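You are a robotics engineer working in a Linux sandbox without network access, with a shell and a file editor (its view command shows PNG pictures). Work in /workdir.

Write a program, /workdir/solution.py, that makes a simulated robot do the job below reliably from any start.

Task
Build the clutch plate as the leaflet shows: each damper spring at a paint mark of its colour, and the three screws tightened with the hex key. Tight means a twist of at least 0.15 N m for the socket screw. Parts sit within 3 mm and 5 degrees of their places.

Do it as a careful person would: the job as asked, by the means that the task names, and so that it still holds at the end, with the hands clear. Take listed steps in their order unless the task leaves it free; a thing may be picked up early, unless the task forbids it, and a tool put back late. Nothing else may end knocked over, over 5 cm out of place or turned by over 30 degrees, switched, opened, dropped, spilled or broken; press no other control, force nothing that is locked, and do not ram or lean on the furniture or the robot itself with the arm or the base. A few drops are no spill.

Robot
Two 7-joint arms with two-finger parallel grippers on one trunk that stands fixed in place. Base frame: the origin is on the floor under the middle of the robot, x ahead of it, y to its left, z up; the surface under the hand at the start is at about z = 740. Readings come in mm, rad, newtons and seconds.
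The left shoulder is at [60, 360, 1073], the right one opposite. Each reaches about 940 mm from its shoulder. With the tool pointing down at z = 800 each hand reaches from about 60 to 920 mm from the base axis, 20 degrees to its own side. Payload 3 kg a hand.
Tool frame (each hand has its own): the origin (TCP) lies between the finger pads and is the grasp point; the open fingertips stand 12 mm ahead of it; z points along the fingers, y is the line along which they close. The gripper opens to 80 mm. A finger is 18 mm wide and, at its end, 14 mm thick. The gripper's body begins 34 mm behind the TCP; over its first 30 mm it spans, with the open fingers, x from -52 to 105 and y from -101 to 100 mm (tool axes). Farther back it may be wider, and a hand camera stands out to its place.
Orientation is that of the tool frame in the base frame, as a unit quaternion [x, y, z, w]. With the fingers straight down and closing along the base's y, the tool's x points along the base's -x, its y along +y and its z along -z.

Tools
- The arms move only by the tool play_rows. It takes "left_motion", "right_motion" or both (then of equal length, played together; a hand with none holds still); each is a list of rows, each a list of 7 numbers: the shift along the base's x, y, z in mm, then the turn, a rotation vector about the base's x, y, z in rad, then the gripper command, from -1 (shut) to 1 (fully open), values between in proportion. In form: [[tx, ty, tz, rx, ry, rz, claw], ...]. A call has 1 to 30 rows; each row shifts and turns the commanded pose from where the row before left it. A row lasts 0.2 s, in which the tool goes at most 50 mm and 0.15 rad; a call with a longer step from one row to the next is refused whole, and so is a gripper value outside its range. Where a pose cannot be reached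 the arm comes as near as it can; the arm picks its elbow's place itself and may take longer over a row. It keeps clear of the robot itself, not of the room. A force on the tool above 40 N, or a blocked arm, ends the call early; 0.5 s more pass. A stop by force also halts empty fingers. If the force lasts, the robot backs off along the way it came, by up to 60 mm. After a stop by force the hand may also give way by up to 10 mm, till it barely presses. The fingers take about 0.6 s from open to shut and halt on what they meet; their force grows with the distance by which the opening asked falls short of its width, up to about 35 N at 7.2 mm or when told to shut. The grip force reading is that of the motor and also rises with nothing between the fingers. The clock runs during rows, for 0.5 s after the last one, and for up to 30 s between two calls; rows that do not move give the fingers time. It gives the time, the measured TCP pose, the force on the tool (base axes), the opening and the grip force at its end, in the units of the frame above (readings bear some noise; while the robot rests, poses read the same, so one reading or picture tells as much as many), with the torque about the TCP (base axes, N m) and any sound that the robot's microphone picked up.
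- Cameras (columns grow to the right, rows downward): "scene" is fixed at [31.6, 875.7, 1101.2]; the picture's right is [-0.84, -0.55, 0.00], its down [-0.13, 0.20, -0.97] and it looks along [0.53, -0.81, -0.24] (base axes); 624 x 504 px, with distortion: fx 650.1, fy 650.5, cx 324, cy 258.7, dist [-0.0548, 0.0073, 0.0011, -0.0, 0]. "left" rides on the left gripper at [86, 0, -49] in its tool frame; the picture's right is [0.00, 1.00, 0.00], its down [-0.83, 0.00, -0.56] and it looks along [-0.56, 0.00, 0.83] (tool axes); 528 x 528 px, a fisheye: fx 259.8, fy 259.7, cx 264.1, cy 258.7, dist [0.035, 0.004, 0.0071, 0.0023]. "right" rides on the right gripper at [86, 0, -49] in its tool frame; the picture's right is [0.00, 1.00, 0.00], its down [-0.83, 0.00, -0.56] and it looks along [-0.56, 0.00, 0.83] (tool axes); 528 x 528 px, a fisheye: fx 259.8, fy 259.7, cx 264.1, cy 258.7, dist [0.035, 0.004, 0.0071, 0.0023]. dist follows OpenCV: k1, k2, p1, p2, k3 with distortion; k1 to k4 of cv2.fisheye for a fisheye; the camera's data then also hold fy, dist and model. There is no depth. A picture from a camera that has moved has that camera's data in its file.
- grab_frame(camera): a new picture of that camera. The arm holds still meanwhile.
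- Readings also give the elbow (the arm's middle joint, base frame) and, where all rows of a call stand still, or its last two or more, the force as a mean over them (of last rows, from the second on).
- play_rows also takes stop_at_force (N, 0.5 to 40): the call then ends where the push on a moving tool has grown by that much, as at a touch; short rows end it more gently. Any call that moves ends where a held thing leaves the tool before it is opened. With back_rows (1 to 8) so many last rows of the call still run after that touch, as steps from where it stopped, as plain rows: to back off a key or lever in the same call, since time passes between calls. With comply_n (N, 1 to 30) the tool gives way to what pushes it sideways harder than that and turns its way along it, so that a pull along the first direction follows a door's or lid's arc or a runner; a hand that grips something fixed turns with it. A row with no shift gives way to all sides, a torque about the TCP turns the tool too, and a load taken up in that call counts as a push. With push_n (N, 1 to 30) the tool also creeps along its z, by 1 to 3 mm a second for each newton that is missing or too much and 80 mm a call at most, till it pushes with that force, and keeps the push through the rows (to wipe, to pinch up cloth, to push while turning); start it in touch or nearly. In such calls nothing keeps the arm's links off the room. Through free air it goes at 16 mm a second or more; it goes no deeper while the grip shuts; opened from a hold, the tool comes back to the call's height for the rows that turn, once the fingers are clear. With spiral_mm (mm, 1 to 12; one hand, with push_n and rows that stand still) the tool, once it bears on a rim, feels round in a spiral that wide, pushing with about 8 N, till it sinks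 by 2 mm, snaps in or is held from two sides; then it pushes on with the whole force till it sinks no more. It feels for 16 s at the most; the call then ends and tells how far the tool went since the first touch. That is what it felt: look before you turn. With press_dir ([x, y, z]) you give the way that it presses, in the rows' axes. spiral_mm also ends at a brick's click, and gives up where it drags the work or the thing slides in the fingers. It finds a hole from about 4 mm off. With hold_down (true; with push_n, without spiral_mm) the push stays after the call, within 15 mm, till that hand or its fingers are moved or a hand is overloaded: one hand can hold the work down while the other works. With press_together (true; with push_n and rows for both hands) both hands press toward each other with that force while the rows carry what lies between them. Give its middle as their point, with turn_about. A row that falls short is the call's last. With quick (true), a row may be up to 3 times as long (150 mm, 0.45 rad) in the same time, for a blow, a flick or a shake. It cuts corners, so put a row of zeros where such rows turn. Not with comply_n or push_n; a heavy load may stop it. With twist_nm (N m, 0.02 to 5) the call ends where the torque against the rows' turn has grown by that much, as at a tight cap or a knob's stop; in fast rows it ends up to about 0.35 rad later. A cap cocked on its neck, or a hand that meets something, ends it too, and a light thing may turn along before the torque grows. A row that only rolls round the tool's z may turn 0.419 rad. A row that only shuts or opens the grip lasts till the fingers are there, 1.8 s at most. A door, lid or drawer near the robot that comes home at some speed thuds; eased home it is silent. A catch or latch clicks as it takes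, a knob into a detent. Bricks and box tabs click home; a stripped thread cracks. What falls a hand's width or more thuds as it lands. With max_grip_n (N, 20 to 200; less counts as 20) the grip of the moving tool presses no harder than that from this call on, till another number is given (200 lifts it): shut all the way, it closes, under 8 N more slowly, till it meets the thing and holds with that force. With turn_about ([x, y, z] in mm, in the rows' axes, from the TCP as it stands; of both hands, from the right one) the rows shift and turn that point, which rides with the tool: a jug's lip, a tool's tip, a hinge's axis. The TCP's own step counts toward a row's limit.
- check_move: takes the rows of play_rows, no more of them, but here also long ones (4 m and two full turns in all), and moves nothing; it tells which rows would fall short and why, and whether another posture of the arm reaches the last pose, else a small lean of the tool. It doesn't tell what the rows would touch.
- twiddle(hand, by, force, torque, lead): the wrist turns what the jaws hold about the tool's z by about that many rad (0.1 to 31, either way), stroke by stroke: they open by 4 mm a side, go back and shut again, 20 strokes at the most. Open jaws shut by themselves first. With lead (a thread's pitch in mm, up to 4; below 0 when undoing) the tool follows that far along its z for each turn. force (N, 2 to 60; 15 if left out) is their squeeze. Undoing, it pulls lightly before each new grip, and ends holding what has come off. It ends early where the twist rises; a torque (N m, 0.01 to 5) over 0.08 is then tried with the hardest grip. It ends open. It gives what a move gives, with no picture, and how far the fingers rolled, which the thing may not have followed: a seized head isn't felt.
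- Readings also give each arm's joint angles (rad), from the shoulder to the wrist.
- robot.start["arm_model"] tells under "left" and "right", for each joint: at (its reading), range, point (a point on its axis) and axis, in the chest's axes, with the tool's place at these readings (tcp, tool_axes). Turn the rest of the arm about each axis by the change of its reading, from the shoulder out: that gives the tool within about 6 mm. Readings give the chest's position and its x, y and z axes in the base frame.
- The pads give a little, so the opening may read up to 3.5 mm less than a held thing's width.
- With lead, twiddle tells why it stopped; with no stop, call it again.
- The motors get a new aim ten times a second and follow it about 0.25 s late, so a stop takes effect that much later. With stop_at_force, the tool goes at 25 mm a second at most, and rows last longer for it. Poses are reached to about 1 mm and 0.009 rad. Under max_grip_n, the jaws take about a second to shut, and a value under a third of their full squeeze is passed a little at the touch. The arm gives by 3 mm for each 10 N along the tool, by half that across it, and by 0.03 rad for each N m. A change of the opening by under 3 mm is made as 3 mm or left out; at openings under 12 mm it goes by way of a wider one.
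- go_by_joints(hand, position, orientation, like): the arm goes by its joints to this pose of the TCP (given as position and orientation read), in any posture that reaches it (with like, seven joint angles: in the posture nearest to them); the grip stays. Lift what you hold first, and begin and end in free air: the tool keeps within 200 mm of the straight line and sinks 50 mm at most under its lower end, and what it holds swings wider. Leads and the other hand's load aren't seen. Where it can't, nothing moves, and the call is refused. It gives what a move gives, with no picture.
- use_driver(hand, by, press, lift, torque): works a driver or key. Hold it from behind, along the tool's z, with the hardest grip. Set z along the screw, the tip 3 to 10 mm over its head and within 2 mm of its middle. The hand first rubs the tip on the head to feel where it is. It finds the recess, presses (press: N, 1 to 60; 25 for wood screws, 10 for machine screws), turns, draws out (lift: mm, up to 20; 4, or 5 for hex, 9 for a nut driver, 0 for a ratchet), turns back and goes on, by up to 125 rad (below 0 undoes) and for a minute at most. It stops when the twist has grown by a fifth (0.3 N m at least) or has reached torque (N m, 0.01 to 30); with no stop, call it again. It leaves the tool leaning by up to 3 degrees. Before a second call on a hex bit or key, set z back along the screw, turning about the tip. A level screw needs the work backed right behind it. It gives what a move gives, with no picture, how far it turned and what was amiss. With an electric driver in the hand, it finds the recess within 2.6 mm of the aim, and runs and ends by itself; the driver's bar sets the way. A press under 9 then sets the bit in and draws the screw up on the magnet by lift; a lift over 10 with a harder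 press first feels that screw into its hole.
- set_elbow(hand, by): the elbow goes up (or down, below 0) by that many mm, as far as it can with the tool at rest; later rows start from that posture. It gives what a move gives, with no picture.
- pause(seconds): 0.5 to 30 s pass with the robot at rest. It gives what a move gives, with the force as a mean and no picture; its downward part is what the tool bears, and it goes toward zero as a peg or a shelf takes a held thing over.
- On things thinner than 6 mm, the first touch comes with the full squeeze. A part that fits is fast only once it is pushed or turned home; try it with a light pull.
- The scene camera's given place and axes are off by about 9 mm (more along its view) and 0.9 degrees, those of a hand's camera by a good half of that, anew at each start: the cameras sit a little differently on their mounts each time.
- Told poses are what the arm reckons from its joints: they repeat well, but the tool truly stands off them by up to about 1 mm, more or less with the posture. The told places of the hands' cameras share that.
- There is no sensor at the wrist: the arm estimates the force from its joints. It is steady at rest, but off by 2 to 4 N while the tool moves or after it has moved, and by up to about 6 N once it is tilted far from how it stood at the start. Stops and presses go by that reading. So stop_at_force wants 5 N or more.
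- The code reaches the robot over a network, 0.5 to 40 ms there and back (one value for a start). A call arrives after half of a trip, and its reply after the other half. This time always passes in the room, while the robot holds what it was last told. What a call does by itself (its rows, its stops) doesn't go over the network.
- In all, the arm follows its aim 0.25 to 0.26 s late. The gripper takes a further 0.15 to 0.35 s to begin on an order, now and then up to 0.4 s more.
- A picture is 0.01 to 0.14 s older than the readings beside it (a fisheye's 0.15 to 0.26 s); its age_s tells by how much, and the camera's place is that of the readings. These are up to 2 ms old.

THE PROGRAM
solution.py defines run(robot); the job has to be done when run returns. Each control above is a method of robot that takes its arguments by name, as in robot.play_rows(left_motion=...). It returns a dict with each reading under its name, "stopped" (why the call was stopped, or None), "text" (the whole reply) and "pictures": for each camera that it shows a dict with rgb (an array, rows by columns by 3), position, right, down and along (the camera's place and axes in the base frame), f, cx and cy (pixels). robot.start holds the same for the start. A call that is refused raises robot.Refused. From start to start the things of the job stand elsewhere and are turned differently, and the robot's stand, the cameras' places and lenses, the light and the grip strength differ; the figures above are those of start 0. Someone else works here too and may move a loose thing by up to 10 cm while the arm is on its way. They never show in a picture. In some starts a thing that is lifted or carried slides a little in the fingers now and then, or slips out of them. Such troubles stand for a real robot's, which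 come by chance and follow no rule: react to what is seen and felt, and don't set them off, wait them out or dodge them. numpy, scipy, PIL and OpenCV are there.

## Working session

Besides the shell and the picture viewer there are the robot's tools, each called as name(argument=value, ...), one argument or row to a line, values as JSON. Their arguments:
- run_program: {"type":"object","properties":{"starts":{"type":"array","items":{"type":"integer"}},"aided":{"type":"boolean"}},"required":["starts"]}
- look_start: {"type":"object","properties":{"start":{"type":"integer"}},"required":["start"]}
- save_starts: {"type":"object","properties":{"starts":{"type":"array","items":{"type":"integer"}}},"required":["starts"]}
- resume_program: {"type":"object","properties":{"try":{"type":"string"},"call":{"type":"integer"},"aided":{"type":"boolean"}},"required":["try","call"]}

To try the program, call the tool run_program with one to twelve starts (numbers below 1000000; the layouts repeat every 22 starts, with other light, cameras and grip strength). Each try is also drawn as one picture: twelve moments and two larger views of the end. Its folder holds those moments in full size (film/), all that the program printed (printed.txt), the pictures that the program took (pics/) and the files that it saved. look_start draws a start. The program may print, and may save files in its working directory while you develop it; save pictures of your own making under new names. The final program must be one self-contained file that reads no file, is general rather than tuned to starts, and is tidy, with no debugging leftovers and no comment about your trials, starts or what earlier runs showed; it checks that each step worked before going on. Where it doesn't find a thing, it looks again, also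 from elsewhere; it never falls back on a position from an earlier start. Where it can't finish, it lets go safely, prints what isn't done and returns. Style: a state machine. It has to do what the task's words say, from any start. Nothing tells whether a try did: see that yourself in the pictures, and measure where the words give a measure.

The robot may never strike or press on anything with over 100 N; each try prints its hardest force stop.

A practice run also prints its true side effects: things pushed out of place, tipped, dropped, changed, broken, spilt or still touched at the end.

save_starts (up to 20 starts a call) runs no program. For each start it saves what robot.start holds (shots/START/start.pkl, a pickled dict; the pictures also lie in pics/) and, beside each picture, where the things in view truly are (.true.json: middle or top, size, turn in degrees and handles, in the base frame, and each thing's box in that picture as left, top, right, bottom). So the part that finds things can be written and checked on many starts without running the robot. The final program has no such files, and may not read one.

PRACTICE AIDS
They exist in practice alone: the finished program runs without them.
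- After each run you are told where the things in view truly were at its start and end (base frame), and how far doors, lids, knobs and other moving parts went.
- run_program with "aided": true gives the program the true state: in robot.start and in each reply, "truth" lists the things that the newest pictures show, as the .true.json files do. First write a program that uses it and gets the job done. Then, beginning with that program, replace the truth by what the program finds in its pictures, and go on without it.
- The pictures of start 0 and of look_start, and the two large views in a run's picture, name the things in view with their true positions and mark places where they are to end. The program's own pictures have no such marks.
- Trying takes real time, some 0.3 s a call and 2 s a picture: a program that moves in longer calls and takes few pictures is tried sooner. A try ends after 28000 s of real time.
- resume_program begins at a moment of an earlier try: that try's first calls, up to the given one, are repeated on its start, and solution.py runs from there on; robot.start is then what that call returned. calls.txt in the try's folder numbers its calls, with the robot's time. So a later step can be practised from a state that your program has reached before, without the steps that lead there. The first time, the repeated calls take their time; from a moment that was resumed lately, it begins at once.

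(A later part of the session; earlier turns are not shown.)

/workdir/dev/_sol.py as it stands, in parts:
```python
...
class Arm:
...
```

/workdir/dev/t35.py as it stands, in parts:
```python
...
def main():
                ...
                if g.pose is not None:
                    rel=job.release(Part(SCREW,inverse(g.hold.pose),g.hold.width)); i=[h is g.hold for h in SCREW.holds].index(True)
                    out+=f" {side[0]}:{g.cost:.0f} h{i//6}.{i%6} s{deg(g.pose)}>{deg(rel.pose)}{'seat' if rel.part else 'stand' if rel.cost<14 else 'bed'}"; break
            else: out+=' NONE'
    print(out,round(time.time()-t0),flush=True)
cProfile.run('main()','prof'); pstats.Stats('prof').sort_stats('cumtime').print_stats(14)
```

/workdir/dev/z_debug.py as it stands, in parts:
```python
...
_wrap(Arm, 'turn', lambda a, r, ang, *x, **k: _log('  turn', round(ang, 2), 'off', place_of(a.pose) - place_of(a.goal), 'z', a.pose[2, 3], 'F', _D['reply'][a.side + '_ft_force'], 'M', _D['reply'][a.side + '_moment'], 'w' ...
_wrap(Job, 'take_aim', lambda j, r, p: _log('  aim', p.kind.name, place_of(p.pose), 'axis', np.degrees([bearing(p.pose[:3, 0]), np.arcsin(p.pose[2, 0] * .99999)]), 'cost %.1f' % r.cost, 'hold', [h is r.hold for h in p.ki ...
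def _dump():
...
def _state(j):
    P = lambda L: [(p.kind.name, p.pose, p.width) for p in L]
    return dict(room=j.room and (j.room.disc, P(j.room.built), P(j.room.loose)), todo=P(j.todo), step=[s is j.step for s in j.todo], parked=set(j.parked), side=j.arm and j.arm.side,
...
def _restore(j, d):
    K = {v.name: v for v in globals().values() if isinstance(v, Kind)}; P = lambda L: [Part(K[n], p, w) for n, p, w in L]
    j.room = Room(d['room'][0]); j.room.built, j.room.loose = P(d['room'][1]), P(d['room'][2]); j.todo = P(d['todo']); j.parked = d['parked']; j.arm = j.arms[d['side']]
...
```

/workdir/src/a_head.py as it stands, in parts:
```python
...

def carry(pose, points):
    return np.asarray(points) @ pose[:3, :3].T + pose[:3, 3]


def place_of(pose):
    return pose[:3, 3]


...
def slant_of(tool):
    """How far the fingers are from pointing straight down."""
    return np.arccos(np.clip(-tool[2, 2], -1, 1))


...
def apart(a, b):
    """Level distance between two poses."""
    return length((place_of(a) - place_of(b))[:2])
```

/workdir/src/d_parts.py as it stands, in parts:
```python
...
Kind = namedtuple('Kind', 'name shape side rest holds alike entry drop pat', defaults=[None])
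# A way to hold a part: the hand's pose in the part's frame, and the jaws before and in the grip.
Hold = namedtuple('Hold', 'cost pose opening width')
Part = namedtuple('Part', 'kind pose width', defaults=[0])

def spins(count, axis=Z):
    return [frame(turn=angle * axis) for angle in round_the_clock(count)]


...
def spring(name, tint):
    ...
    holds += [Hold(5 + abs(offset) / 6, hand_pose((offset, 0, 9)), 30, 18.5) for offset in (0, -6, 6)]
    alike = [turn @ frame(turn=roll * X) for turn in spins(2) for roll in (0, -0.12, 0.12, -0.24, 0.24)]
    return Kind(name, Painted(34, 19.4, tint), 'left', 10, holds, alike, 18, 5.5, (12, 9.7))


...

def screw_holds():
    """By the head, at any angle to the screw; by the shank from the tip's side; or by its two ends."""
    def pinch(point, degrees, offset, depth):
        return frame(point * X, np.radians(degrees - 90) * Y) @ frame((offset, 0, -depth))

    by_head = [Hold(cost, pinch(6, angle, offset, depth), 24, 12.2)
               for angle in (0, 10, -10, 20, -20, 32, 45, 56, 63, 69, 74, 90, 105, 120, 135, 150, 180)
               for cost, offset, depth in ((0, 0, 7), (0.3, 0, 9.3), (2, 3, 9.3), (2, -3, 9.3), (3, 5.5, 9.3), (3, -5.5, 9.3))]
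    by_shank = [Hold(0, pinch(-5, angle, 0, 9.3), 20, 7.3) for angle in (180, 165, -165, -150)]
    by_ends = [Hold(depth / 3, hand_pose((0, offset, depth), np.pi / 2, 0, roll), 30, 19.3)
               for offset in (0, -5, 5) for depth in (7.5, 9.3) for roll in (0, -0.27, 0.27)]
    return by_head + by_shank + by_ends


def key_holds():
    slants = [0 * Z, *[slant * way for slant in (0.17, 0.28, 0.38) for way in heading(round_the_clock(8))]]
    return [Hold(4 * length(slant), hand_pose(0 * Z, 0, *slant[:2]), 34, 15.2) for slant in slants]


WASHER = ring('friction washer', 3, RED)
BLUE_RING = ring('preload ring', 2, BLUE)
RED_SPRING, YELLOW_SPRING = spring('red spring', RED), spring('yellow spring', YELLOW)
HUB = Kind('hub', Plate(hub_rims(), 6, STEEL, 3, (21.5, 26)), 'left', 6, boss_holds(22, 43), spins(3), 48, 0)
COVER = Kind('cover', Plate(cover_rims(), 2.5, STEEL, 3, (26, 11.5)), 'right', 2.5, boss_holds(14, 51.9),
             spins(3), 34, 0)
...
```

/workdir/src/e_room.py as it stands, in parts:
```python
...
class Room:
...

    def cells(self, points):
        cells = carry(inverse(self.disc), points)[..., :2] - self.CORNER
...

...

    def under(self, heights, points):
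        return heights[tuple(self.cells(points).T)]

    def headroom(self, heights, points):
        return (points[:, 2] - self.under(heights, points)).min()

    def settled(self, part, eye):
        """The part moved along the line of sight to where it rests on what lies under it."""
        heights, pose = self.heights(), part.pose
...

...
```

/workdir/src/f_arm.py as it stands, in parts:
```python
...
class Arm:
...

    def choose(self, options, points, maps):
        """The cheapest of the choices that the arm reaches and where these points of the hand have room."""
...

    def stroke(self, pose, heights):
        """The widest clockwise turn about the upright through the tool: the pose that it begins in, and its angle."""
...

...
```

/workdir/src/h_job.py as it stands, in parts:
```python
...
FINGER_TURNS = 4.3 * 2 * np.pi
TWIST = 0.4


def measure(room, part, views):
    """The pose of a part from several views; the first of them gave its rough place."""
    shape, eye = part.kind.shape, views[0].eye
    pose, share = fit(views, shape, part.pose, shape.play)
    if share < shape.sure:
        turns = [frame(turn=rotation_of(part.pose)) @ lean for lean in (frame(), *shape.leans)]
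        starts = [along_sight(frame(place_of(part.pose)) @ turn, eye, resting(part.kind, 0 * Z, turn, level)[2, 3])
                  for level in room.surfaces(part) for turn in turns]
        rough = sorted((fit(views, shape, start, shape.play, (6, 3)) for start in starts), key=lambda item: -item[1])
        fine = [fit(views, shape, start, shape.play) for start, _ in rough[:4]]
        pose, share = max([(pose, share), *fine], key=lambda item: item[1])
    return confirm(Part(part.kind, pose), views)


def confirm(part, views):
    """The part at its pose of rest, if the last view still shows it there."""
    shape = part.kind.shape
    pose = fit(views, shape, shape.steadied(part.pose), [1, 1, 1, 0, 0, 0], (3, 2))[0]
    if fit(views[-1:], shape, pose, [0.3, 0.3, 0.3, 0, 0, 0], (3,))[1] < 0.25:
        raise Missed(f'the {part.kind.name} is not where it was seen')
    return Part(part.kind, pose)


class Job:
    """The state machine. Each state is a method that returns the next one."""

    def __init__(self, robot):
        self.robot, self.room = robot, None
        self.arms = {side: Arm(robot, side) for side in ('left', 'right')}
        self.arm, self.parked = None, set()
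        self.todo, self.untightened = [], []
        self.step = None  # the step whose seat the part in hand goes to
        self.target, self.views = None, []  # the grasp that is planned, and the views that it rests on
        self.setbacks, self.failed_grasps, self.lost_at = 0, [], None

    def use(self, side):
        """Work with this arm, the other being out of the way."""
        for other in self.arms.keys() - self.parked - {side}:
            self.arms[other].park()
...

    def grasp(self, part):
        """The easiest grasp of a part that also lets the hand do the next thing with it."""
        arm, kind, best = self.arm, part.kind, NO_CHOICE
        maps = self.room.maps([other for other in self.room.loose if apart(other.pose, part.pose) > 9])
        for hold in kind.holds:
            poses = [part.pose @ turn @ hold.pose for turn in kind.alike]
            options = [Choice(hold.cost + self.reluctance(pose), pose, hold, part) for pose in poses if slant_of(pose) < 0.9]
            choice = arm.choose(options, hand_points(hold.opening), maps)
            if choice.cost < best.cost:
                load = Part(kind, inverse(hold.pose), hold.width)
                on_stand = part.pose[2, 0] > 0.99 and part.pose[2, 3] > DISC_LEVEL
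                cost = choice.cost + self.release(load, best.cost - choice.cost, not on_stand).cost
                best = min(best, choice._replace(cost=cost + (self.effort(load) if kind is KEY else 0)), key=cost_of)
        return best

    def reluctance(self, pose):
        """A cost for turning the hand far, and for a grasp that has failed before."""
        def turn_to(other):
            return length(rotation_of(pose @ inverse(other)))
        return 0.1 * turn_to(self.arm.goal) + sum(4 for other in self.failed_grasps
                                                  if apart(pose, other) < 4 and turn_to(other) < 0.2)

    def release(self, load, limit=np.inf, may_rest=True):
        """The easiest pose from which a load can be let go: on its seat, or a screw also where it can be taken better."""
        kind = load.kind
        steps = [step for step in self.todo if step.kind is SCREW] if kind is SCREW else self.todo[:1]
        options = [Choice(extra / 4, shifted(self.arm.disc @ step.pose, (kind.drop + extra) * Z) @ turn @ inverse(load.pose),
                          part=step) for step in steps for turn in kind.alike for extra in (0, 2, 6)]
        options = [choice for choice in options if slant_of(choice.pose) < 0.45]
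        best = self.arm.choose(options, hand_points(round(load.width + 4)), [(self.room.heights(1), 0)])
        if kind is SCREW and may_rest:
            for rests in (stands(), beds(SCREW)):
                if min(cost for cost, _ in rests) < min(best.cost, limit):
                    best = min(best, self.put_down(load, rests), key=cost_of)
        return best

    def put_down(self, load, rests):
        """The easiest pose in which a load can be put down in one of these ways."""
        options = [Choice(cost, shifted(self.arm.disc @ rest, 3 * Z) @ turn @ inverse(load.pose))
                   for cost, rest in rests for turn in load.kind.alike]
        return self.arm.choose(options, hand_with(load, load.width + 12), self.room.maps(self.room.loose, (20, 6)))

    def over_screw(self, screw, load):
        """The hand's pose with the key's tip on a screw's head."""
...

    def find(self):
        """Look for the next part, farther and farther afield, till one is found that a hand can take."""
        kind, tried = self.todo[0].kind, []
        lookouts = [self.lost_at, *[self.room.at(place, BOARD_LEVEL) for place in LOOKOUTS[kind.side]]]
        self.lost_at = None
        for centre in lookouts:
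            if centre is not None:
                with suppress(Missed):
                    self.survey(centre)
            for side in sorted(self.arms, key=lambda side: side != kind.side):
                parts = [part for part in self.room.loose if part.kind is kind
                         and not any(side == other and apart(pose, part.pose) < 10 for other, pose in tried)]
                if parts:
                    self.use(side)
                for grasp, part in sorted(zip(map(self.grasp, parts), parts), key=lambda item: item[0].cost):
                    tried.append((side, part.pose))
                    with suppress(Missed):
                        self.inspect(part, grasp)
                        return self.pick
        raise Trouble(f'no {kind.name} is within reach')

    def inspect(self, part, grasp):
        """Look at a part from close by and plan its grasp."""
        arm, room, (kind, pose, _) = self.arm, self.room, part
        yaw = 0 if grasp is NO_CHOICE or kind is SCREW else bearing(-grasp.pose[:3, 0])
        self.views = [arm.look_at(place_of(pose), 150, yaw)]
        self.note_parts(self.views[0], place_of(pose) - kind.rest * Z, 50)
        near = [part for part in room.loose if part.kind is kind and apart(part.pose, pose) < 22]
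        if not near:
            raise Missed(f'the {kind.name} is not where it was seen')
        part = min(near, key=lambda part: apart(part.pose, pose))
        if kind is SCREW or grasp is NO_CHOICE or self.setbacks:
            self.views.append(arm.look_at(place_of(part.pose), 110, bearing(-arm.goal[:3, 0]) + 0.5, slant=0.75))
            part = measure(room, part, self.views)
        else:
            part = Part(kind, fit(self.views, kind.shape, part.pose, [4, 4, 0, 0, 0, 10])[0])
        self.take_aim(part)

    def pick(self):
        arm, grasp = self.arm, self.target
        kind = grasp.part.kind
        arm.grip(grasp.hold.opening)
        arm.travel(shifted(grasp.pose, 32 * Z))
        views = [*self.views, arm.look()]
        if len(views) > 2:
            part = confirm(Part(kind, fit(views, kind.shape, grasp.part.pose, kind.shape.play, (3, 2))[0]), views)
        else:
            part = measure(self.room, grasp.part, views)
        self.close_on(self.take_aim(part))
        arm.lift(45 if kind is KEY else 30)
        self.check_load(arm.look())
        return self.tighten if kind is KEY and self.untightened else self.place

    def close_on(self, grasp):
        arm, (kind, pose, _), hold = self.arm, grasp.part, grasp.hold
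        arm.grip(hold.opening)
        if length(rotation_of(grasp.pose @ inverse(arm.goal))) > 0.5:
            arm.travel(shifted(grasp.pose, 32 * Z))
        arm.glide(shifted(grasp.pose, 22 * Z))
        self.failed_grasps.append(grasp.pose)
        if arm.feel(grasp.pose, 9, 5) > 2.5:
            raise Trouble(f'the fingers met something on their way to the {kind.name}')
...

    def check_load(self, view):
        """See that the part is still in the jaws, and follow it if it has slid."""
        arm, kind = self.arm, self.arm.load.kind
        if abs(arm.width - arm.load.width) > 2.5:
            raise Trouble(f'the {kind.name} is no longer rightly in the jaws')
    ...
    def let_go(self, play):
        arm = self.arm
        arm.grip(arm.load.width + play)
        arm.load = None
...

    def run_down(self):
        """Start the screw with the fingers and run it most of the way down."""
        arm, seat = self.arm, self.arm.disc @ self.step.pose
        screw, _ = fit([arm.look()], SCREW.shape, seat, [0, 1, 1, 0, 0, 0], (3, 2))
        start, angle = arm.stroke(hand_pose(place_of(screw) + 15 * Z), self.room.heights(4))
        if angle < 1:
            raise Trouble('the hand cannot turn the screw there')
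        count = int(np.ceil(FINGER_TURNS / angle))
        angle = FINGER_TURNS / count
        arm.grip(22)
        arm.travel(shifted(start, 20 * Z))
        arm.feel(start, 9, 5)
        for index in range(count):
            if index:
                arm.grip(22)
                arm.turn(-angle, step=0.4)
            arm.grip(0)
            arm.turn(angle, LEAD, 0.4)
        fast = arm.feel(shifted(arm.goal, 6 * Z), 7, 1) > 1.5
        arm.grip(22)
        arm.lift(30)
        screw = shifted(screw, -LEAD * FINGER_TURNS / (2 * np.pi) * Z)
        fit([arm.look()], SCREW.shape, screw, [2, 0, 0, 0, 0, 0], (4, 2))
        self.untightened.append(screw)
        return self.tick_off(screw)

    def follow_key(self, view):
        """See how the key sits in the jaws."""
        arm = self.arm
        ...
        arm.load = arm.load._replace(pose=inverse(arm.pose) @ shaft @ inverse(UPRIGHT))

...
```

```bash
cd /workdir; cat > dev/ed.py <<'E'
def sub(path, old, new):
    path='/workdir/src/'+path
    s=open(path).read(); assert s.count(old)==1,(path,old[:50],s.count(old)); open(path,'w').write(s.replace(old,new))
def between(path, a, b, new):
    path='/workdir/src/'+path
    s=open(path).read(); assert s.count(a)==1,(path,a,s.count(a)); i=s.index(a); j=s.index(b,i+1) if b else len(s); open(path,'w').write(s[:i]+new+s[j:])
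E
cd dev; python3 - <<'E'
from ed import *
sub('a_head.py','''def carry(pose, points):
    return np.asarray(points) @ pose[:3, :3].T + pose[:3, 3]


def place_of(pose):
    return pose[:3, 3]
''','''def carry(pose, points):
    return np.asarray(points) @ pose[:3, :3].T + pose[:3, 3]


def place_of(pose):
    return pose[..., :3, 3]
''')
sub('a_head.py','-tool[2, 2], -1, 1))','-tool[..., 2, 2], -1, 1))')
sub('a_head.py','''    return length((place_of(a) - place_of(b))[:2])
''','''    return length((place_of(a) - place_of(b))[..., :2])


def turn_between(a, b):
    return np.arccos(np.clip(((a * b)[..., :3, :3].sum((-1, -2)) - 1) / 2, -1, 1))
''')
sub('d_parts.py',"return [frame(turn=angle * axis) for angle in round_the_clock(count)]","return np.array([frame(turn=angle * axis) for angle in round_the_clock(count)])")
sub('d_parts.py',"alike = [turn @ frame(turn=roll * X) for turn in spins(2) for roll in (0, -0.12, 0.12, -0.24, 0.24)]","alike = np.vstack([spins(2) @ frame(turn=roll * X) for roll in (0, -0.12, 0.12, -0.24, 0.24)])")
sub('d_parts.py','''# A way to hold a part: the hand's pose in the part's frame, and the jaws before and in the grip.
Hold = namedtuple('Hold', 'cost pose opening width')''','''# A way to hold a part: the hand's pose in the part's frame, and the jaws before and in the grip, give or take.
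Hold = namedtuple('Hold', 'cost pose opening width give', defaults=[2.5])''')
between('d_parts.py','def screw_holds','def key_holds','''def screw_holds():
    """By the head, at these angles to the screw."""
    return [Hold(cost, frame(6 * X, np.radians(angle - 90) * Y) @ frame((offset, 0, -depth)), 22, 12.2)
            for angle in (0, 10, -10, 20, -20, 32, 45, 56, 63, 69, 74)
            for cost, offset, depth in ((0, 0, 7), (0.3, 0, 9.3), (2, 3, 9.3), (2, -3, 9.3), (3, 5.5, 9.3), (3, -5.5, 9.3))]


def pinches(screw):
    """Rough holds from above that take a screw anyhow as it lies, good enough to carry it to a free place."""
    hull, holds = carry(screw, SCREW.shape.hull), []
    for yaw in round_the_clock(36):
        across = hull @ heading(yaw + np.pi / 2)
        middle = np.r_[place_of(screw)[:2], hull[:, 2].min() + 14]
        middle += heading(yaw + np.pi / 2) * ((across.min() + across.max()) / 2 - middle @ heading(yaw + np.pi / 2))
        skew = abs(np.sin(2 * (yaw - bearing(screw[:3, 0])))) * length(screw[:2, 0])
        for offset in (0, 3, -3, 6, -6):
            for pitch, roll in ((0, 0), (0.25, 0), (-0.25, 0), (0.5, 0), (-0.5, 0), (0, 0.25), (0, -0.25)):
                for rise in (0, 3):
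                    pose = hand_pose(middle - 8 * Z, yaw, pitch, roll) @ frame((offset, 0, -8))
                    holds.append(Hold(abs(offset) / 2 + skew + rise, inverse(screw) @ shifted(pose, rise * Z), 28, 14, 9.5))
    return holds


''')
between('f_arm.py','    def choose(','    def stroke(','''    def choose(self, options, points, maps, limit=np.inf):
        """The cheapest pose that the arm reaches and where these points of the hand have room.

        An option may hold a whole stack of poses."""
        stacks = [np.reshape(option.pose, (-1, 4, 4)) for option in options]
        owners, poses = np.repeat(np.arange(len(options)), list(map(len, stacks))), np.vstack(stacks)
        costs = np.hstack([option.cost + 4 * slant_of(stack) for option, stack in zip(options, stacks)])
        hopeful = np.flatnonzero((costs < limit) & (slant_of(poses) < 1.32))
        samples = points[::37] @ poses[hopeful, :3, :3].transpose(0, 2, 1) + place_of(poses[hopeful])[:, None]
        best = NO_CHOICE
        for index in sorted(hopeful[self.room.headroom(maps[-1][0], samples) > 0.2], key=costs.__getitem__):
            pose, cost = poses[index], costs[index]
            if cost >= limit:
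                break
            cloud = carry(pose, points)
            cost += next((crowding for heights, crowding in maps if self.room.headroom(heights, cloud) > 0.2), np.inf)
            if cost < limit:
                cost += max(self.postures(shifted(pose, lift * Z))[1].min() for lift in (0, 45))
            if cost < limit:
                best, limit = options[owners[index]]._replace(cost=cost, pose=pose), cost
        return best

''')
between('e_room.py','    def under(','    def settled(','''    def under(self, heights, points):
        cells = self.cells(points)
        return heights[cells[..., 0], cells[..., 1]]

    def headroom(self, heights, points):
        return (points[..., 2] - self.under(heights, points)).min(-1)

''')
between('h_job.py','    def grasp(','    def over_screw(','''    def grasp(self, part):
        """The easiest grasp of a part that also lets the hand do the next thing with it."""
        kind, best = part.kind, NO_CHOICE
        maps = self.room.maps([other for other in self.room.loose if apart(other.pose, part.pose) > 9])
        groups = [[Choice(hold.cost, part.pose @ kind.alike @ hold.pose, hold, part)] for hold in kind.holds]
        stood_up = part.pose[2, 0] > 0.99 and part.pose[2, 3] > DISC_LEVEL
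        if kind is SCREW and not stood_up:
            groups.append([Choice(hold.cost + 6, part.pose @ hold.pose, hold, part) for hold in pinches(part.pose)])
        for group in groups:
            options = [option._replace(cost=option.cost + self.reluctance(option.pose)) for option in group]
            choice = self.arm.choose(options, hand_points(group[0].hold.opening), maps, min(best.cost, 50))
            if choice is not NO_CHOICE:
                load = Part(kind, inverse(choice.hold.pose), choice.hold)
                cost = choice.cost + self.release(load, best.cost - choice.cost, not stood_up).cost
                best = min(best, choice._replace(cost=cost + (self.effort(load) if kind is KEY else 0)), key=cost_of)
        return best

    def reluctance(self, poses):
        """A cost for turning the hand far, for a low slant, and for a grasp that has failed before."""
        failures = sum((apart(poses, other) < 4) & (turn_between(poses, other) < 0.2) for other in self.failed_grasps)
        return 0.1 * turn_between(poses, self.arm.goal) + 100 * (slant_of(poses) > 0.9) + 4 * failures

    def release(self, load, limit=np.inf, may_rest=True):
        """The easiest pose from which a load can be let go: on its seat, or a screw also where it can be taken better."""
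        kind, best = load.kind, NO_CHOICE
        if load.hold.give < 3:
            steps = [step for step in self.todo if step.kind is SCREW] if kind is SCREW else self.todo[:1]
            options = []
            for step in steps:
                poses = self.arm.disc @ step.pose @ kind.alike @ inverse(load.pose)
                options += [Choice(extra / 4 + 100 * (slant_of(poses) > 0.45), shifted(poses, (kind.drop + extra) * Z), part=step)
                            for extra in (0, 2, 6)]
            best = self.arm.choose(options, hand_points(round(load.hold.width + 4)), [(self.room.heights(1), 0)], 50)
        if kind is SCREW and may_rest:
            for rests in (stands(), beds(SCREW))[load.hold.give > 3:]:
                if min(cost for cost, _ in rests) < min(best.cost, limit):
                    best = min(best, self.put_down(load, rests), key=cost_of)
        return best

    def put_down(self, load, rests):
        """The easiest pose in which a load can be put down in one of these ways."""
        options = [Choice(cost, shifted(self.arm.disc @ rest, 3 * Z) @ load.kind.alike @ inverse(load.pose))
                   for cost, rest in rests]
        return self.arm.choose(options, hand_with(load, load.hold.opening), self.room.maps(self.room.loose, (20, 6)))

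''')
sub('d_parts.py',"Part = namedtuple('Part', 'kind pose width', defaults=[0])","Part = namedtuple('Part', 'kind pose hold', defaults=[None])")
E
python3 - <<'E'
s=open('/workdir/dev/t35.py').read()
s=s.replace("inverse(g.hold.pose),g.hold.width)); i=[h is g.hold for h in SCREW.holds].index(True)","inverse(g.hold.pose),g.hold)); i=([h is g.hold for h in SCREW.holds]+[True]).index(True)").replace("h{i//6}.{i%6} s","h{i//6}.{i%6}({g.hold.cost:.1f}) s").replace("print_stats(14)","print_stats(9)")
open('/workdir/dev/t35.py','w').write(s)
E
python3 t35.py | grep -v '^$' | cut -c1-250
```

```text
1 | [-195. -234.] y-144 r15 l:23 h11.0(0.9) s0>18bed 3
3 | [-186. -205.] y100 r-89 r:32 h11.0(1.5) s0>53bed | [-180. -266.] y96 r1 r:34 h11.0(6.2) s14>5bed 2
4 | [-125. -219.] y113 r1 r:21 h11.0(0.1) s0>1bed | [-160. -280.] y-123 r1 r:32 h11.0(6.7) s14>7bed 2
5 | [-182. -117.] y-26 r47 r:15 h5.5(3.0) s16>32stand | [-186. -208.] y66 r1 r:24 h11.0(2.2) s0>1bed | [-123. -280.] y-103 r1 r:27 h11.0(3.4) s29>6bed 6
6 | [-171. -179.] y77 r1 r:20 h11.0(0.1) s0>1bed 1
7 | [-179. -158.] y165 r-35 r:30 h11.0(3.4) s0>9bed | [-197. -321.] y152 r15 r:35 h11.0(6.4) s14>14bed 3
8 | [-177. -100.] y-117 r-30 NONE 1
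11 | [-179. -207.] y94 r15 r:33 h11.0(6.1) s14>5bed | [-130. -241.] y16 r1 r:22 h11.0(0.5) s0>1bed 2
14 | [-179. -292.] y-164 r-36 NONE 1
17 | [-183. -192.] y-20 r1 r:24 h11.0(2.1) s0>1bed 1
18 | [-168. -171.] y-99 r1 r:21 h11.0(0.0) s0>1bed 1
19 | [-180. -227.] y161 r-35 r:31 h11.0(6.5) s14>22bed 1
Mon Dec 28 13:18:28 2026    prof
         9780848 function calls (9780802 primitive calls) in 24.850 seconds
   Ordered by: cumulative time
   List reduced from 331 to 9 due to restriction <9>
   ncalls  tottime  percall  cumtime  percall filename:lineno(function)
        1    0.000    0.000   24.929   24.929 {built-in method builtins.exec}
        1    0.000    0.000   24.929   24.929 <string>:1(<module>)
        1    0.069    0.069   24.929   24.929 /workdir/dev/t35.py:5(main)
       21    0.236    0.011   21.235    1.011 /workdir/dev/_sol.py:1019(grasp)
     1445    1.026    0.001   11.001    0.008 /workdir/dev/_sol.py:778(choose)
       35    0.008    0.000    8.686    0.248 /workdir/dev/_sol.py:1041(release)
       21    0.816    0.039    8.398    0.400 /workdir/dev/_sol.py:541(pinches)
       34    0.158    0.005    7.819    0.230 /workdir/dev/_sol.py:1058(put_down)
   361545    1.535    0.000    5.716    0.000 /workdir/dev/_sol.py:30(frame)
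```

```bash
cd /workdir/dev; python3 - <<'E'
from ed import *
between('d_parts.py','def pinches(','def key_holds','''def pinches(screw):
    """Rough holds from above that take a screw anyhow as it lies, good enough to carry it to a free place."""
    hull, head, holds = carry(screw, SCREW.shape.hull), carry(screw, 6 * X), []
    for yaw in round_the_clock(36):
        closing = heading(yaw + np.pi / 2)
        across = (hull - head) @ closing
        tips = np.r_[head[:2], hull[:, 2].min() + 1.8] + closing * (across.min() + across.max()) / 2
        skew = abs(np.sin(2 * (yaw - bearing(screw[:3, 0])))) * length(screw[:2, 0])
        for pitch, roll in [(pitch, 0) for pitch in (0, 0.15, -0.15, 0.3, -0.3, 0.45, -0.45)] + [(0, 0.2), (0, -0.2)]:
            pose = inverse(screw) @ hand_pose(tips, yaw, pitch, roll)
            for offset in (0, 2.5, -2.5, 5, -5, 7, -7):
                lift = max(0, 9 * abs(pitch) - offset * pitch) + 24 * abs(roll)
                holds.append(Hold(offset ** 2 / 12 + skew + lift, pose @ frame((offset, 0, -12 - lift)), 28, 14, 9.5))
    return holds


''')
E
python3 - <<'E'
from lib import *
# sign check: lowest finger point over the table for every pinch
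s=resting(SCREW,(0,0),attitude(0.3,0.02),0)
z=[carry(s@h.pose,hand_points(28))[:,2].min() for h in pinches(s)[:63]]
print(np.round(z,1).reshape(9,7))
E
```

```text
[[1.8 1.8 1.8 1.8 1.8 1.8 1.8]
 [1.8 1.8 1.8 1.8 1.8 1.8 1.8]
 [1.8 1.8 1.8 1.8 1.8 1.8 1.8]
 [1.7 1.7 1.7 1.8 1.7 1.8 1.7]
 [1.7 1.7 1.7 1.7 1.8 1.7 1.8]
 [1.5 1.6 1.5 1.7 1.4 1.7 1.3]
 [1.5 1.5 1.6 1.4 1.7 1.3 1.7]
 [0.9 0.9 0.9 0.9 0.9 0.9 0.9]
 [0.9 0.9 0.9 0.9 0.9 0.9 0.9]]
```

```bash
cd /workdir/dev; sed -i 's/+ 24 \* abs(roll)/+ 27 * abs(roll)/' ../src/d_parts.py; python3 t35.py | grep '|' | cut -c1-250
```

```text
1 | [-195. -234.] y-144 r15 l:23 h11.0(0.9) s0>18bed 3
3 | [-186. -205.] y100 r-89 r:31 h11.0(0.5) s0>53bed | [-180. -266.] y96 r1 r:28 h11.0(4.4) s9>2bed 2
4 | [-125. -219.] y113 r1 r:21 h11.0(0.1) s0>1bed | [-160. -280.] y-123 r1 r:29 h11.0(3.4) s17>9bed 2
5 | [-182. -117.] y-26 r47 r:15 h5.5(3.0) s16>32stand | [-186. -208.] y66 r1 r:25 h11.0(2.8) s0>1bed | [-123. -280.] y-103 r1 r:26 h11.0(3.1) s17>4bed 5
6 | [-171. -179.] y77 r1 r:20 h11.0(0.1) s0>1bed 1
7 | [-179. -158.] y165 r-35 r:25 h11.0(0.9) s0>36bed | [-197. -321.] y152 r15 r:32 h11.0(3.1) s17>18bed 2
8 | [-177. -100.] y-117 r-30 r:29 h11.0(4.8) s0>4bed 1
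11 | [-179. -207.] y94 r15 r:30 h11.0(4.2) s0>0bed | [-130. -241.] y16 r1 r:22 h11.0(0.5) s0>1bed 1
14 | [-179. -292.] y-164 r-36 r:30 h11.0(2.7) s9>29bed 1
17 | [-183. -192.] y-20 r1 r:33 h11.0(7.1) s9>8bed 1
18 | [-168. -171.] y-99 r1 r:21 h11.0(0.0) s0>1bed 1
19 | [-180. -227.] y161 r-35 r:25 h11.0(1.0) s0>36bed 1
```

```bash
cd /workdir/dev; python3 - <<'E'
from ed import *
sub('d_parts.py','''        for pitch, roll in [(pitch, 0) for pitch in (0, 0.15, -0.15, 0.3, -0.3, 0.45, -0.45)] + [(0, 0.2), (0, -0.2)]:
            pose = inverse(screw) @ hand_pose(tips, yaw, pitch, roll)
''','''        for pitch in (0, 0.15, -0.15, 0.3, -0.3, 0.45, -0.45):
            pose = inverse(screw) @ hand_pose(tips, yaw, pitch)
''')
sub('d_parts.py',' + 27 * abs(roll)','')
between('h_job.py','def measure(','class Job:','''def measure(room, part, views):
    """The pose of a part from several views; the first of them gave its rough place."""
    if part.kind is SCREW:
        return measure_screw(room, part, views)
    shape, eye = part.kind.shape, views[0].eye
    pose, share = fit(views, shape, part.pose, shape.play)
    if share < shape.sure:
        turns = [frame(turn=rotation_of(part.pose)) @ lean for lean in (frame(), *shape.leans)]
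        starts = [along_sight(frame(place_of(part.pose)) @ turn, eye, resting(part.kind, 0 * Z, turn, level)[2, 3])
                  for level in room.surfaces(part) for turn in turns]
        rough = sorted((fit(views, shape, start, shape.play, (6, 3)) for start in starts), key=lambda item: -item[1])
        fine = [fit(views, shape, start, shape.play) for start, _ in rough[:4]]
        pose, share = max([(pose, share), *fine], key=lambda item: item[1])
    return confirm(Part(part.kind, pose), shape, views)


def measure_screw(room, part, views):
    for hole in room.holes():
        if apart(hole, part.pose) < 9:
            pose, share = fit(views, SCREW_HEAD, hole, SIDEWAYS, (3, 2))
            if share > SCREW_HEAD.sure:
                return confirm(Part(SCREW, pose), SCREW_HEAD, views)
    rough = sweep(views, SCREW.shape, place_of(part.pose), room.surfaces(part))
    pose, share = fit(views, SCREW.shape, rough, SCREW.shape.play, (3, 2, 2))
    if share < 0.42:
        raise Missed('what was sighted is no screw')
    return confirm(Part(SCREW, pose), SCREW.shape, views)


def confirm(part, shape, views):
    """The part at its pose of rest, if the last view still shows it there."""
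    pose = fit(views, shape, shape.steadied(part.pose), [1, 1, 1, 0, 0, 0], (3, 2))[0]
    if fit(views[-1:], shape, pose, [0.3, 0.3, 0.3, 0, 0, 0], (3,))[1] < 0.25:
        raise Missed(f'the {part.kind.name} is not where it was seen')
    return Part(part.kind, pose)


''')
sub('h_job.py','TWIST = 0.4\n','TWIST = 0.4\nSIDEWAYS = (0, 1, 1, 0, 0, 0)\n')
sub('e_room.py','''    def cells(self''','''    def holes(self):
        """The poses of a screw that stands in a cup or, not yet turned, in a post."""
        places = [self.at(cup, 763.3) for cup in CUPS] + [self.at(POST_RADIUS * heading(a)[:2], 800.3) for a in THIRDS]
        return [frame(place) @ UPRIGHT for place in places]

    def cells(self''')
between('h_job.py','    def inspect(','    def check_load(','''    def inspect(self, part, grasp):
        """Look at a part from close by and plan its grasp."""
        arm, room, (kind, pose, _) = self.arm, self.room, part
        yaw = 0 if grasp is NO_CHOICE or kind is SCREW else bearing(-grasp.pose[:3, 0])
        self.views = [arm.look_at(place_of(pose), 150, yaw)]
        self.note_parts(self.views[0], place_of(pose) - kind.rest * Z, 50)
        near = [part for part in room.loose if part.kind is kind and apart(part.pose, pose) < 22]
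        if not near:
            raise Missed(f'the {kind.name} is not where it was seen')
        part = min(near, key=lambda part: apart(part.pose, pose))
        if kind is SCREW or grasp is NO_CHOICE or self.setbacks:
            self.views += [arm.look_at(place_of(part.pose), 100, yaw, 0.6, 0.5, aside) for aside in (0.7, -0.7)]
            part = measure(room, part, self.views)
        else:
            part = Part(kind, fit(self.views, kind.shape, part.pose, [4, 4, 0, 0, 0, 10])[0])
        self.take_aim(part)

    def pick(self):
        arm, grasp = self.arm, self.target
        arm.grip(grasp.hold.opening)
        arm.travel(shifted(grasp.pose, 32 * Z))
        self.close_on(self.take_aim(measure(self.room, grasp.part, [*self.views, arm.look()])))
        arm.lift(45 if arm.load.kind is KEY else 30)
        self.check_load(arm.look())
        return self.tighten if arm.load.kind is KEY and self.untightened else self.place

    def close_on(self, grasp):
        arm, (kind, pose, _), hold = self.arm, grasp.part, grasp.hold
        arm.grip(hold.opening)
        if turn_between(grasp.pose, arm.goal) > 0.5:
            arm.travel(shifted(grasp.pose, 32 * Z))
        arm.glide(shifted(grasp.pose, 22 * Z))
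        self.failed_grasps.append(grasp.pose)
        if arm.feel(grasp.pose, 9, 5) > 2.5:
            raise Trouble(f'the fingers met something on their way to the {kind.name}')
        arm.grip(0)
        if abs(arm.width - hold.width) > hold.give:
            arm.grip(hold.opening)
            raise Trouble(f'the jaws did not close rightly on the {kind.name}')
        self.failed_grasps.pop()
        held = inverse(arm.pose) @ grasp.pose @ inverse(hold.pose)
        held[1, 3] = inverse(hold.pose)[1, 3]
        if isinstance(kind.shape, Rod):
            held[:3, :3] = hold.pose[:3, :3].T
        arm.load = Part(kind, held, hold)
        self.room.loose = [part for part in self.room.loose if apart(part.pose, pose) > 9]

''')
sub('h_job.py',"if abs(arm.width - arm.load.width) > 2.5:","if abs(arm.width - arm.load.hold.width) > arm.load.hold.give:")
sub('h_job.py',"arm.grip(arm.load.width + play)","arm.grip(arm.width + play)")
sub('h_job.py',"            arm.load = arm.load._replace(width=arm.width)\n","            arm.load = arm.load._replace(hold=arm.load.hold._replace(width=arm.width))\n")
between('h_job.py','    def run_down(','    def follow_key(','''    def run_down(self):
        """Start the screw with the fingers and run it most of the way down."""
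        arm = self.arm
        screw = self.sight_screw(self.arm.disc @ self.step.pose)
        start, angle = arm.stroke(hand_pose(place_of(screw) + 15 * Z), self.room.heights(4))
        if angle < 1:
            raise Trouble('the hand cannot turn the screw there')
        count = int(np.ceil(FINGER_TURNS / angle))
        angle = FINGER_TURNS / count
        arm.grip(20)
        arm.travel(shifted(start, 20 * Z))
        arm.feel(start, 9, 5)
        for index in range(count):
            if index:
                arm.grip(20)
                arm.turn(-angle, step=0.4)
            arm.grip(0)
            if abs(arm.width - 12.2) > 2 or not arm.turn(angle, LEAD, 0.4):
                arm.grip(20)
                raise Trouble('the screw does not turn in the fingers')
        fast = arm.feel(shifted(arm.goal, 6 * Z), 7, 1) > 2.5
        if not fast:
            arm.feel(shifted(arm.goal, -6 * Z), 6, 1)
        arm.grip(20)
        arm.lift(30)
        if not fast:
            raise Trouble('the thread has not taken the screw')
        screw = self.sight_screw(shifted(screw, -LEAD * FINGER_TURNS / (2 * np.pi) * Z))
        self.untightened.append(screw)
        return self.tick_off(screw)

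    def sight_screw(self, screw):
        """See that a screw stands in its post, and just where."""
        pose, share = fit([self.arm.look()], SCREW_HEAD, screw, SIDEWAYS, (3, 2))
        if share < 0.4 or apart(pose, screw) > 2.5:
            self.lost_at = place_of(screw)
            raise Trouble('the screw does not stand in its post')
        return pose

''')
between('h_job.py','    def find(','    def inspect(','''    def find(self):
        """Look for the next part, farther and farther afield, till one is found that a hand can take."""
        kind, tried = self.todo[0].kind, []
        lookouts = [self.lost_at, *[self.room.at(place, 0) for place in LOOKOUTS[kind.side]]]
        self.lost_at = None
        for centre in lookouts:
            if centre is not None:
                with suppress(Missed):
                    self.survey(self.room.ground(centre))
            for side in sorted(self.arms, key=lambda side: side != kind.side):
                parts = [part for part in self.room.loose if part.kind is kind
                         and not any(side == other and apart(pose, part.pose) < 10 for other, pose in tried)]
                if parts:
                    self.use(side)
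                for grasp, part in sorted(zip(map(self.grasp, parts), parts), key=lambda item: item[0].cost):
                    tried.append((side, part.pose))
                    with suppress(Missed):
                        self.inspect(part, grasp)
                        return self.pick
        raise Trouble(f'no {kind.name} is within reach')

''')
sub('e_room.py','''    def settled(''','''    def ground(self, point):
        """The point at the level on which things lie around it."""
        return np.r_[point[:2], np.median(self.under(self.heights(), point + 100 * heading(round_the_clock(24))))]

    def settled(''')
E
sed -i "s/P = lambda L: \[(p.kind.name, p.pose, p.width) for p in L\]/P = lambda L: [(p.kind.name, p.pose, p.hold and tuple(p.hold)) for p in L]/; s/\[Part(K\[n\], p, w) for n, p, w in L\]/[Part(K[n], p, w and Hold(*w)) for n, p, w in L]/; s/\[h is r.hold for h in p.kind.holds\].index(True)/([h is r.hold for h in p.kind.holds] + [True]).index(True), round(r.hold.cost, 1)/" z_debug.py; grep -n "width" ../src/h_job.py
```

```text
150:            best = self.arm.choose(options, hand_points(round(load.hold.width + 4)), [(self.room.heights(1), 0)], 50)
263:        if abs(arm.width - hold.width) > hold.give:
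277:        if abs(arm.width - arm.load.hold.width) > arm.load.hold.give:
312:        arm.grip(arm.width + play)
365:            if abs(arm.width - 12.2) > 2 or not arm.turn(angle, LEAD, 0.4):
411:        if arm.load and arm.width < 3:
416:            arm.load = arm.load._replace(hold=arm.load.hold._replace(width=arm.width))
```

```bash
cd /workdir && ls && ls src dev && wc -l src/* && cat dev/mk.sh && cat dev/z_debug.py
```

```text
dev
pics
runs
shots
solution.py
src
start0
v
dev:
_sol.py
base.py
cal.pkl
cal0.pkl
cal0.py
cases.pkl
cases2.pkl
e_collect.py
ed.py
fake.py
hook_collect.txt
hook_screws.txt
lib.py
m0.pkl
m1.py
mk.sh
o1
o2
prof
rp.py
sc.py
sc2.py
sm.py
src_v1
start0.pkl
t1.py
t10.py
t11.py
t12.py
t13.py
t14.py
t15.py
t16.py
t17.py
t18.py
t19.py
t2.py
t20.py
t21.py
t22.py
t23.py
t24.py
t25.py
t26.py
t27.py
t28.py
t29.py
t3.py
t30.py
t31.py
t32.py
t33.py
t34.py
t35.py
t4.py
t5.py
t6.py
t7.py
t8.py
t9.py
truth.py
u.py
z_debug.py

src:
a_head.py
b_vision.py
c_shapes.py
d_parts.py
e_room.py
f_arm.py
h_job.py
  119 src/a_head.py
  199 src/b_vision.py
  177 src/c_shapes.py
  103 src/d_parts.py
  108 src/e_room.py
  219 src/f_arm.py
  438 src/h_job.py
 1363 total
#!/bin/bash
# mk.sh [extra python]
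cd /workdir; cat src/[a-z]_*.py dev/z_debug.py > solution.py; echo "$1" >> solution.py; python3 -c "import solution"


# ======== dev only
import pickle, time, traceback, os
np.set_printoptions(precision=1, suppress=True, linewidth=250)
_D = dict(t=0.0, calls=0, looks=[], log=None, job=None, truth=None, n=0)
def _log(*a):
    if _D['log'] is None: _D['log'] = open('log.txt', 'a')
    print(f"{_D['calls']:4d} {_D['t']:6.1f}", *a, file=_D['log'], flush=True)
def _name(shape):
    for k, v in globals().items():
        if v is shape and k.isupper(): return k
        if isinstance(v, Kind) and v.shape is shape: return v.name
    return 'shape'
class _Robot:
    def __init__(s, r): s.r = r; s.start = r.start; s.Refused = r.Refused
    def __getattr__(s, n):
        f = getattr(s.r, n)
        def g(**k):
            _D['calls'] += 1
            try: r = f(**k)
            except s.Refused as e: _log('REFUSED', n, e); raise
            _D['t'] = r.get('clock', _D['t']); _D['reply'] = r if 'clock' in r else _D.get('reply')
            if 'truth' in r and n == 'grab_frame': _D['truth'] = r['truth']
            extra = [l for l in r['text'].split('\n') if not l.startswith(('left_', 'right_', 'chest', 'clock', 'stopped', 'left joints', 'right joints', 'stops so far')) and n != 'grab_frame']
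            if r.get('stopped') or extra: _log('   !', n, str(r.get('stopped'))[:90], str(extra)[:300])
            return r
        return g
_fit = fit
def fit(views, shape, pose, play, *a, **k):
    p, q = _fit(views, shape, pose, play, *a, **k); d = inverse(pose) @ p
    if a and a[0] == (6, 3): return p, q
    _log('   fit', _name(shape), [getattr(v, 'n', -1) for v in views], f'q={q:.2f}', place_of(p), 'd', place_of(p) - place_of(pose), 'deg', np.degrees(rotation_of(d)))
    _D['looks'].append(('fit', _name(shape), [getattr(v, 'n', -1) for v in views], pose, p, q))
    return p, q
_spot = spot
def spot(view, shape, *a, **k):
    r = _spot(view, shape, *a, **k); _log('   spot', _name(shape), [(round(float(s), 2), place_of(p)[:2].round().tolist()) for s, p in r[:6]]); return r
_dark = dark_spots
def dark_spots(view, *a):
    r = _dark(view, *a); _log('   dark', [(round(float(s), 2), place_of(p)[:2].round().tolist()) for s, p in r[:7]]); return r
_mi = Missed.__init__
def _missed(s, *a): _mi(s, *a); _log('  MISSED', *a)
Missed.__init__ = _missed
def _wrap(cls, name, after):
    f = getattr(cls, name)
    def g(self, *a, **k):
        r = f(self, *a, **k); after(self, r, *a, **k); return r
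    setattr(cls, name, g)
def _looked(arm, v):
    v.n = _D['calls']; _D['looks'].append(('look', v.n, arm.side, arm.pose, arm.mount, arm.gain, arm.disc, arm.load and (arm.load.kind.name, arm.load.pose), _D['truth']))
    tr = ''
    if arm.load and _D['truth']:
        T = [t for t in _D['truth'] if t['name'].split()[-1] == arm.load.kind.name.split()[-1]]
        if T:
            t = min(T, key=lambda t: length(t['centre'] - place_of(arm.pose))); tr = f"truth-load {t['centre'] - place_of(arm.pose @ arm.load.pose)} y{t['yaw']} t{t['tilt']}"
    _log('  look', arm.side, place_of(arm.pose), 'w', arm.width, tr)
_wrap(Arm, 'look', _looked)
_wrap(Arm, 'travel', lambda a, r, p, *x, **k: _log('  travel', a.side, place_of(p), 'yaw', round(np.degrees(bearing(-p[:3, 0]))), 'tilt', round(np.degrees(np.arccos(-p[2, 2] * 0.999999))), a.joints))
_wrap(Arm, 'feel', lambda a, r, p, *x, **k: _log('  feel', place_of(p), 'off', place_of(a.pose) - place_of(p), 'F', _D['reply'][a.side + '_ft_force'], 'w', a.width))
_wrap(Arm, 'grip', lambda a, r, w: _log('  grip', a.side, round(w, 1), '->', a.width))
_wrap(Arm, 'turn', lambda a, r, ang, *x, **k: _log('  turn', round(ang, 2), 'off', place_of(a.pose) - place_of(a.goal), 'z', a.pose[2, 3], 'F', _D['reply'][a.side + '_ft_force'], 'M', _D['reply'][a.side + '_moment'], 'w', a.width, 'q7', a.joints[6]))
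_wrap(Job, 'take_aim', lambda j, r, p: _log('  aim', p.kind.name, place_of(p.pose), 'axis', np.degrees([bearing(p.pose[:3, 0]), np.arcsin(p.pose[2, 0] * .99999)]), 'cost %.1f' % r.cost, 'hold', ([h is r.hold for h in p.kind.holds] + [True]).index(True), round(r.hold.cost, 1), 'slant', round(np.degrees(slant_of(r.pose))), 'truth', [(t['centre'], t['tilt']) for t in (_D['truth'] or []) if t['name'].split()[-1] == p.kind.name.split()[-1] and length(t['centre'] - place_of(p.pose)) < 25]))
def _dump():
    j = _D['job']
    pickle.dump(_D['looks'], open('looks.pkl', 'wb'))
def _state(j):
    P = lambda L: [(p.kind.name, p.pose, p.hold and tuple(p.hold)) for p in L]
    return dict(room=j.room and (j.room.disc, P(j.room.built), P(j.room.loose)), todo=P(j.todo), step=[s is j.step for s in j.todo], parked=set(j.parked), side=j.arm and j.arm.side,
                arms={s: (a.mount, a.gain, a.disc, a.opening, a.goal, a.load and P([a.load])) for s, a in j.arms.items()},
                extra={k: v for k, v in vars(j).items() if k not in ('robot', 'room', 'todo', 'parked', 'arm', 'arms', 'target', 'views', 'step') and not callable(v)})
def _restore(j, d):
    K = {v.name: v for v in globals().values() if isinstance(v, Kind)}; P = lambda L: [Part(K[n], p, w and Hold(*w)) for n, p, w in L]
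    j.room = Room(d['room'][0]); j.room.built, j.room.loose = P(d['room'][1]), P(d['room'][2]); j.todo = P(d['todo']); j.parked = d['parked']; j.arm = j.arms[d['side']]
    vars(j).update(d['extra']); j.step = next((s for s, f in zip(j.todo, d['step']) if f), None)
    for s, a in j.arms.items():
        a.mount, a.gain, a.disc, a.opening, a.goal, l = d['arms'][s]; a.load = l and P(l)[0]; a.room = j.room
def run(robot):
    t0 = time.time(); states = {}; trouble_count = []
    robot = _Robot(robot)
    if RESUME:
        d = pickle.load(open(f'/workdir/runs/{RESUME[0]}/states.pkl', 'rb')); now = robot.start; robot.start = d['start']
        job = Job(robot); _restore(job, d[RESUME[1]]); state = getattr(job, d[RESUME[1]]['state']); _D['calls'] = RESUME[1]
        for a in job.arms.values(): a.note(now if 'clock' in now else d[RESUME[1]]['reply'])
    else:
        job = Job(robot); state = job.find_disc
    states['start'] = {k: v for k, v in robot.start.items()}
    _D['job'] = job
    try:
        while state:
            state = HOOK(job, state)
            if not state: break
            _log('STATE', state.__name__, job.todo[0].kind.name if job.todo else '', len(job.todo))
            states[_D['calls']] = dict(_state(job), state=state.__name__, reply={k: v for k, v in (_D.get('reply') or {}).items() if k != 'pictures'})
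            try: state = state()
            except (Trouble, robot.Refused) as trouble:
                _log('TROUBLE', trouble); trouble_count.append(f"{_D['calls']}:{str(trouble)[:50]}"); job.setbacks += 1; state = job.recover if job.setbacks < 7 else job.give_up
            _dump(); pickle.dump(states, open('states.pkl', 'wb'))
    except Exception:
        _log(traceback.format_exc()); print('CRASH', traceback.format_exc()[-300:])
    _dump(); print(f"t={_D['t']:.0f} real={time.time() - t0:.0f}", trouble_count[:6])
RESUME = None
def HOOK(job, state): return state
```

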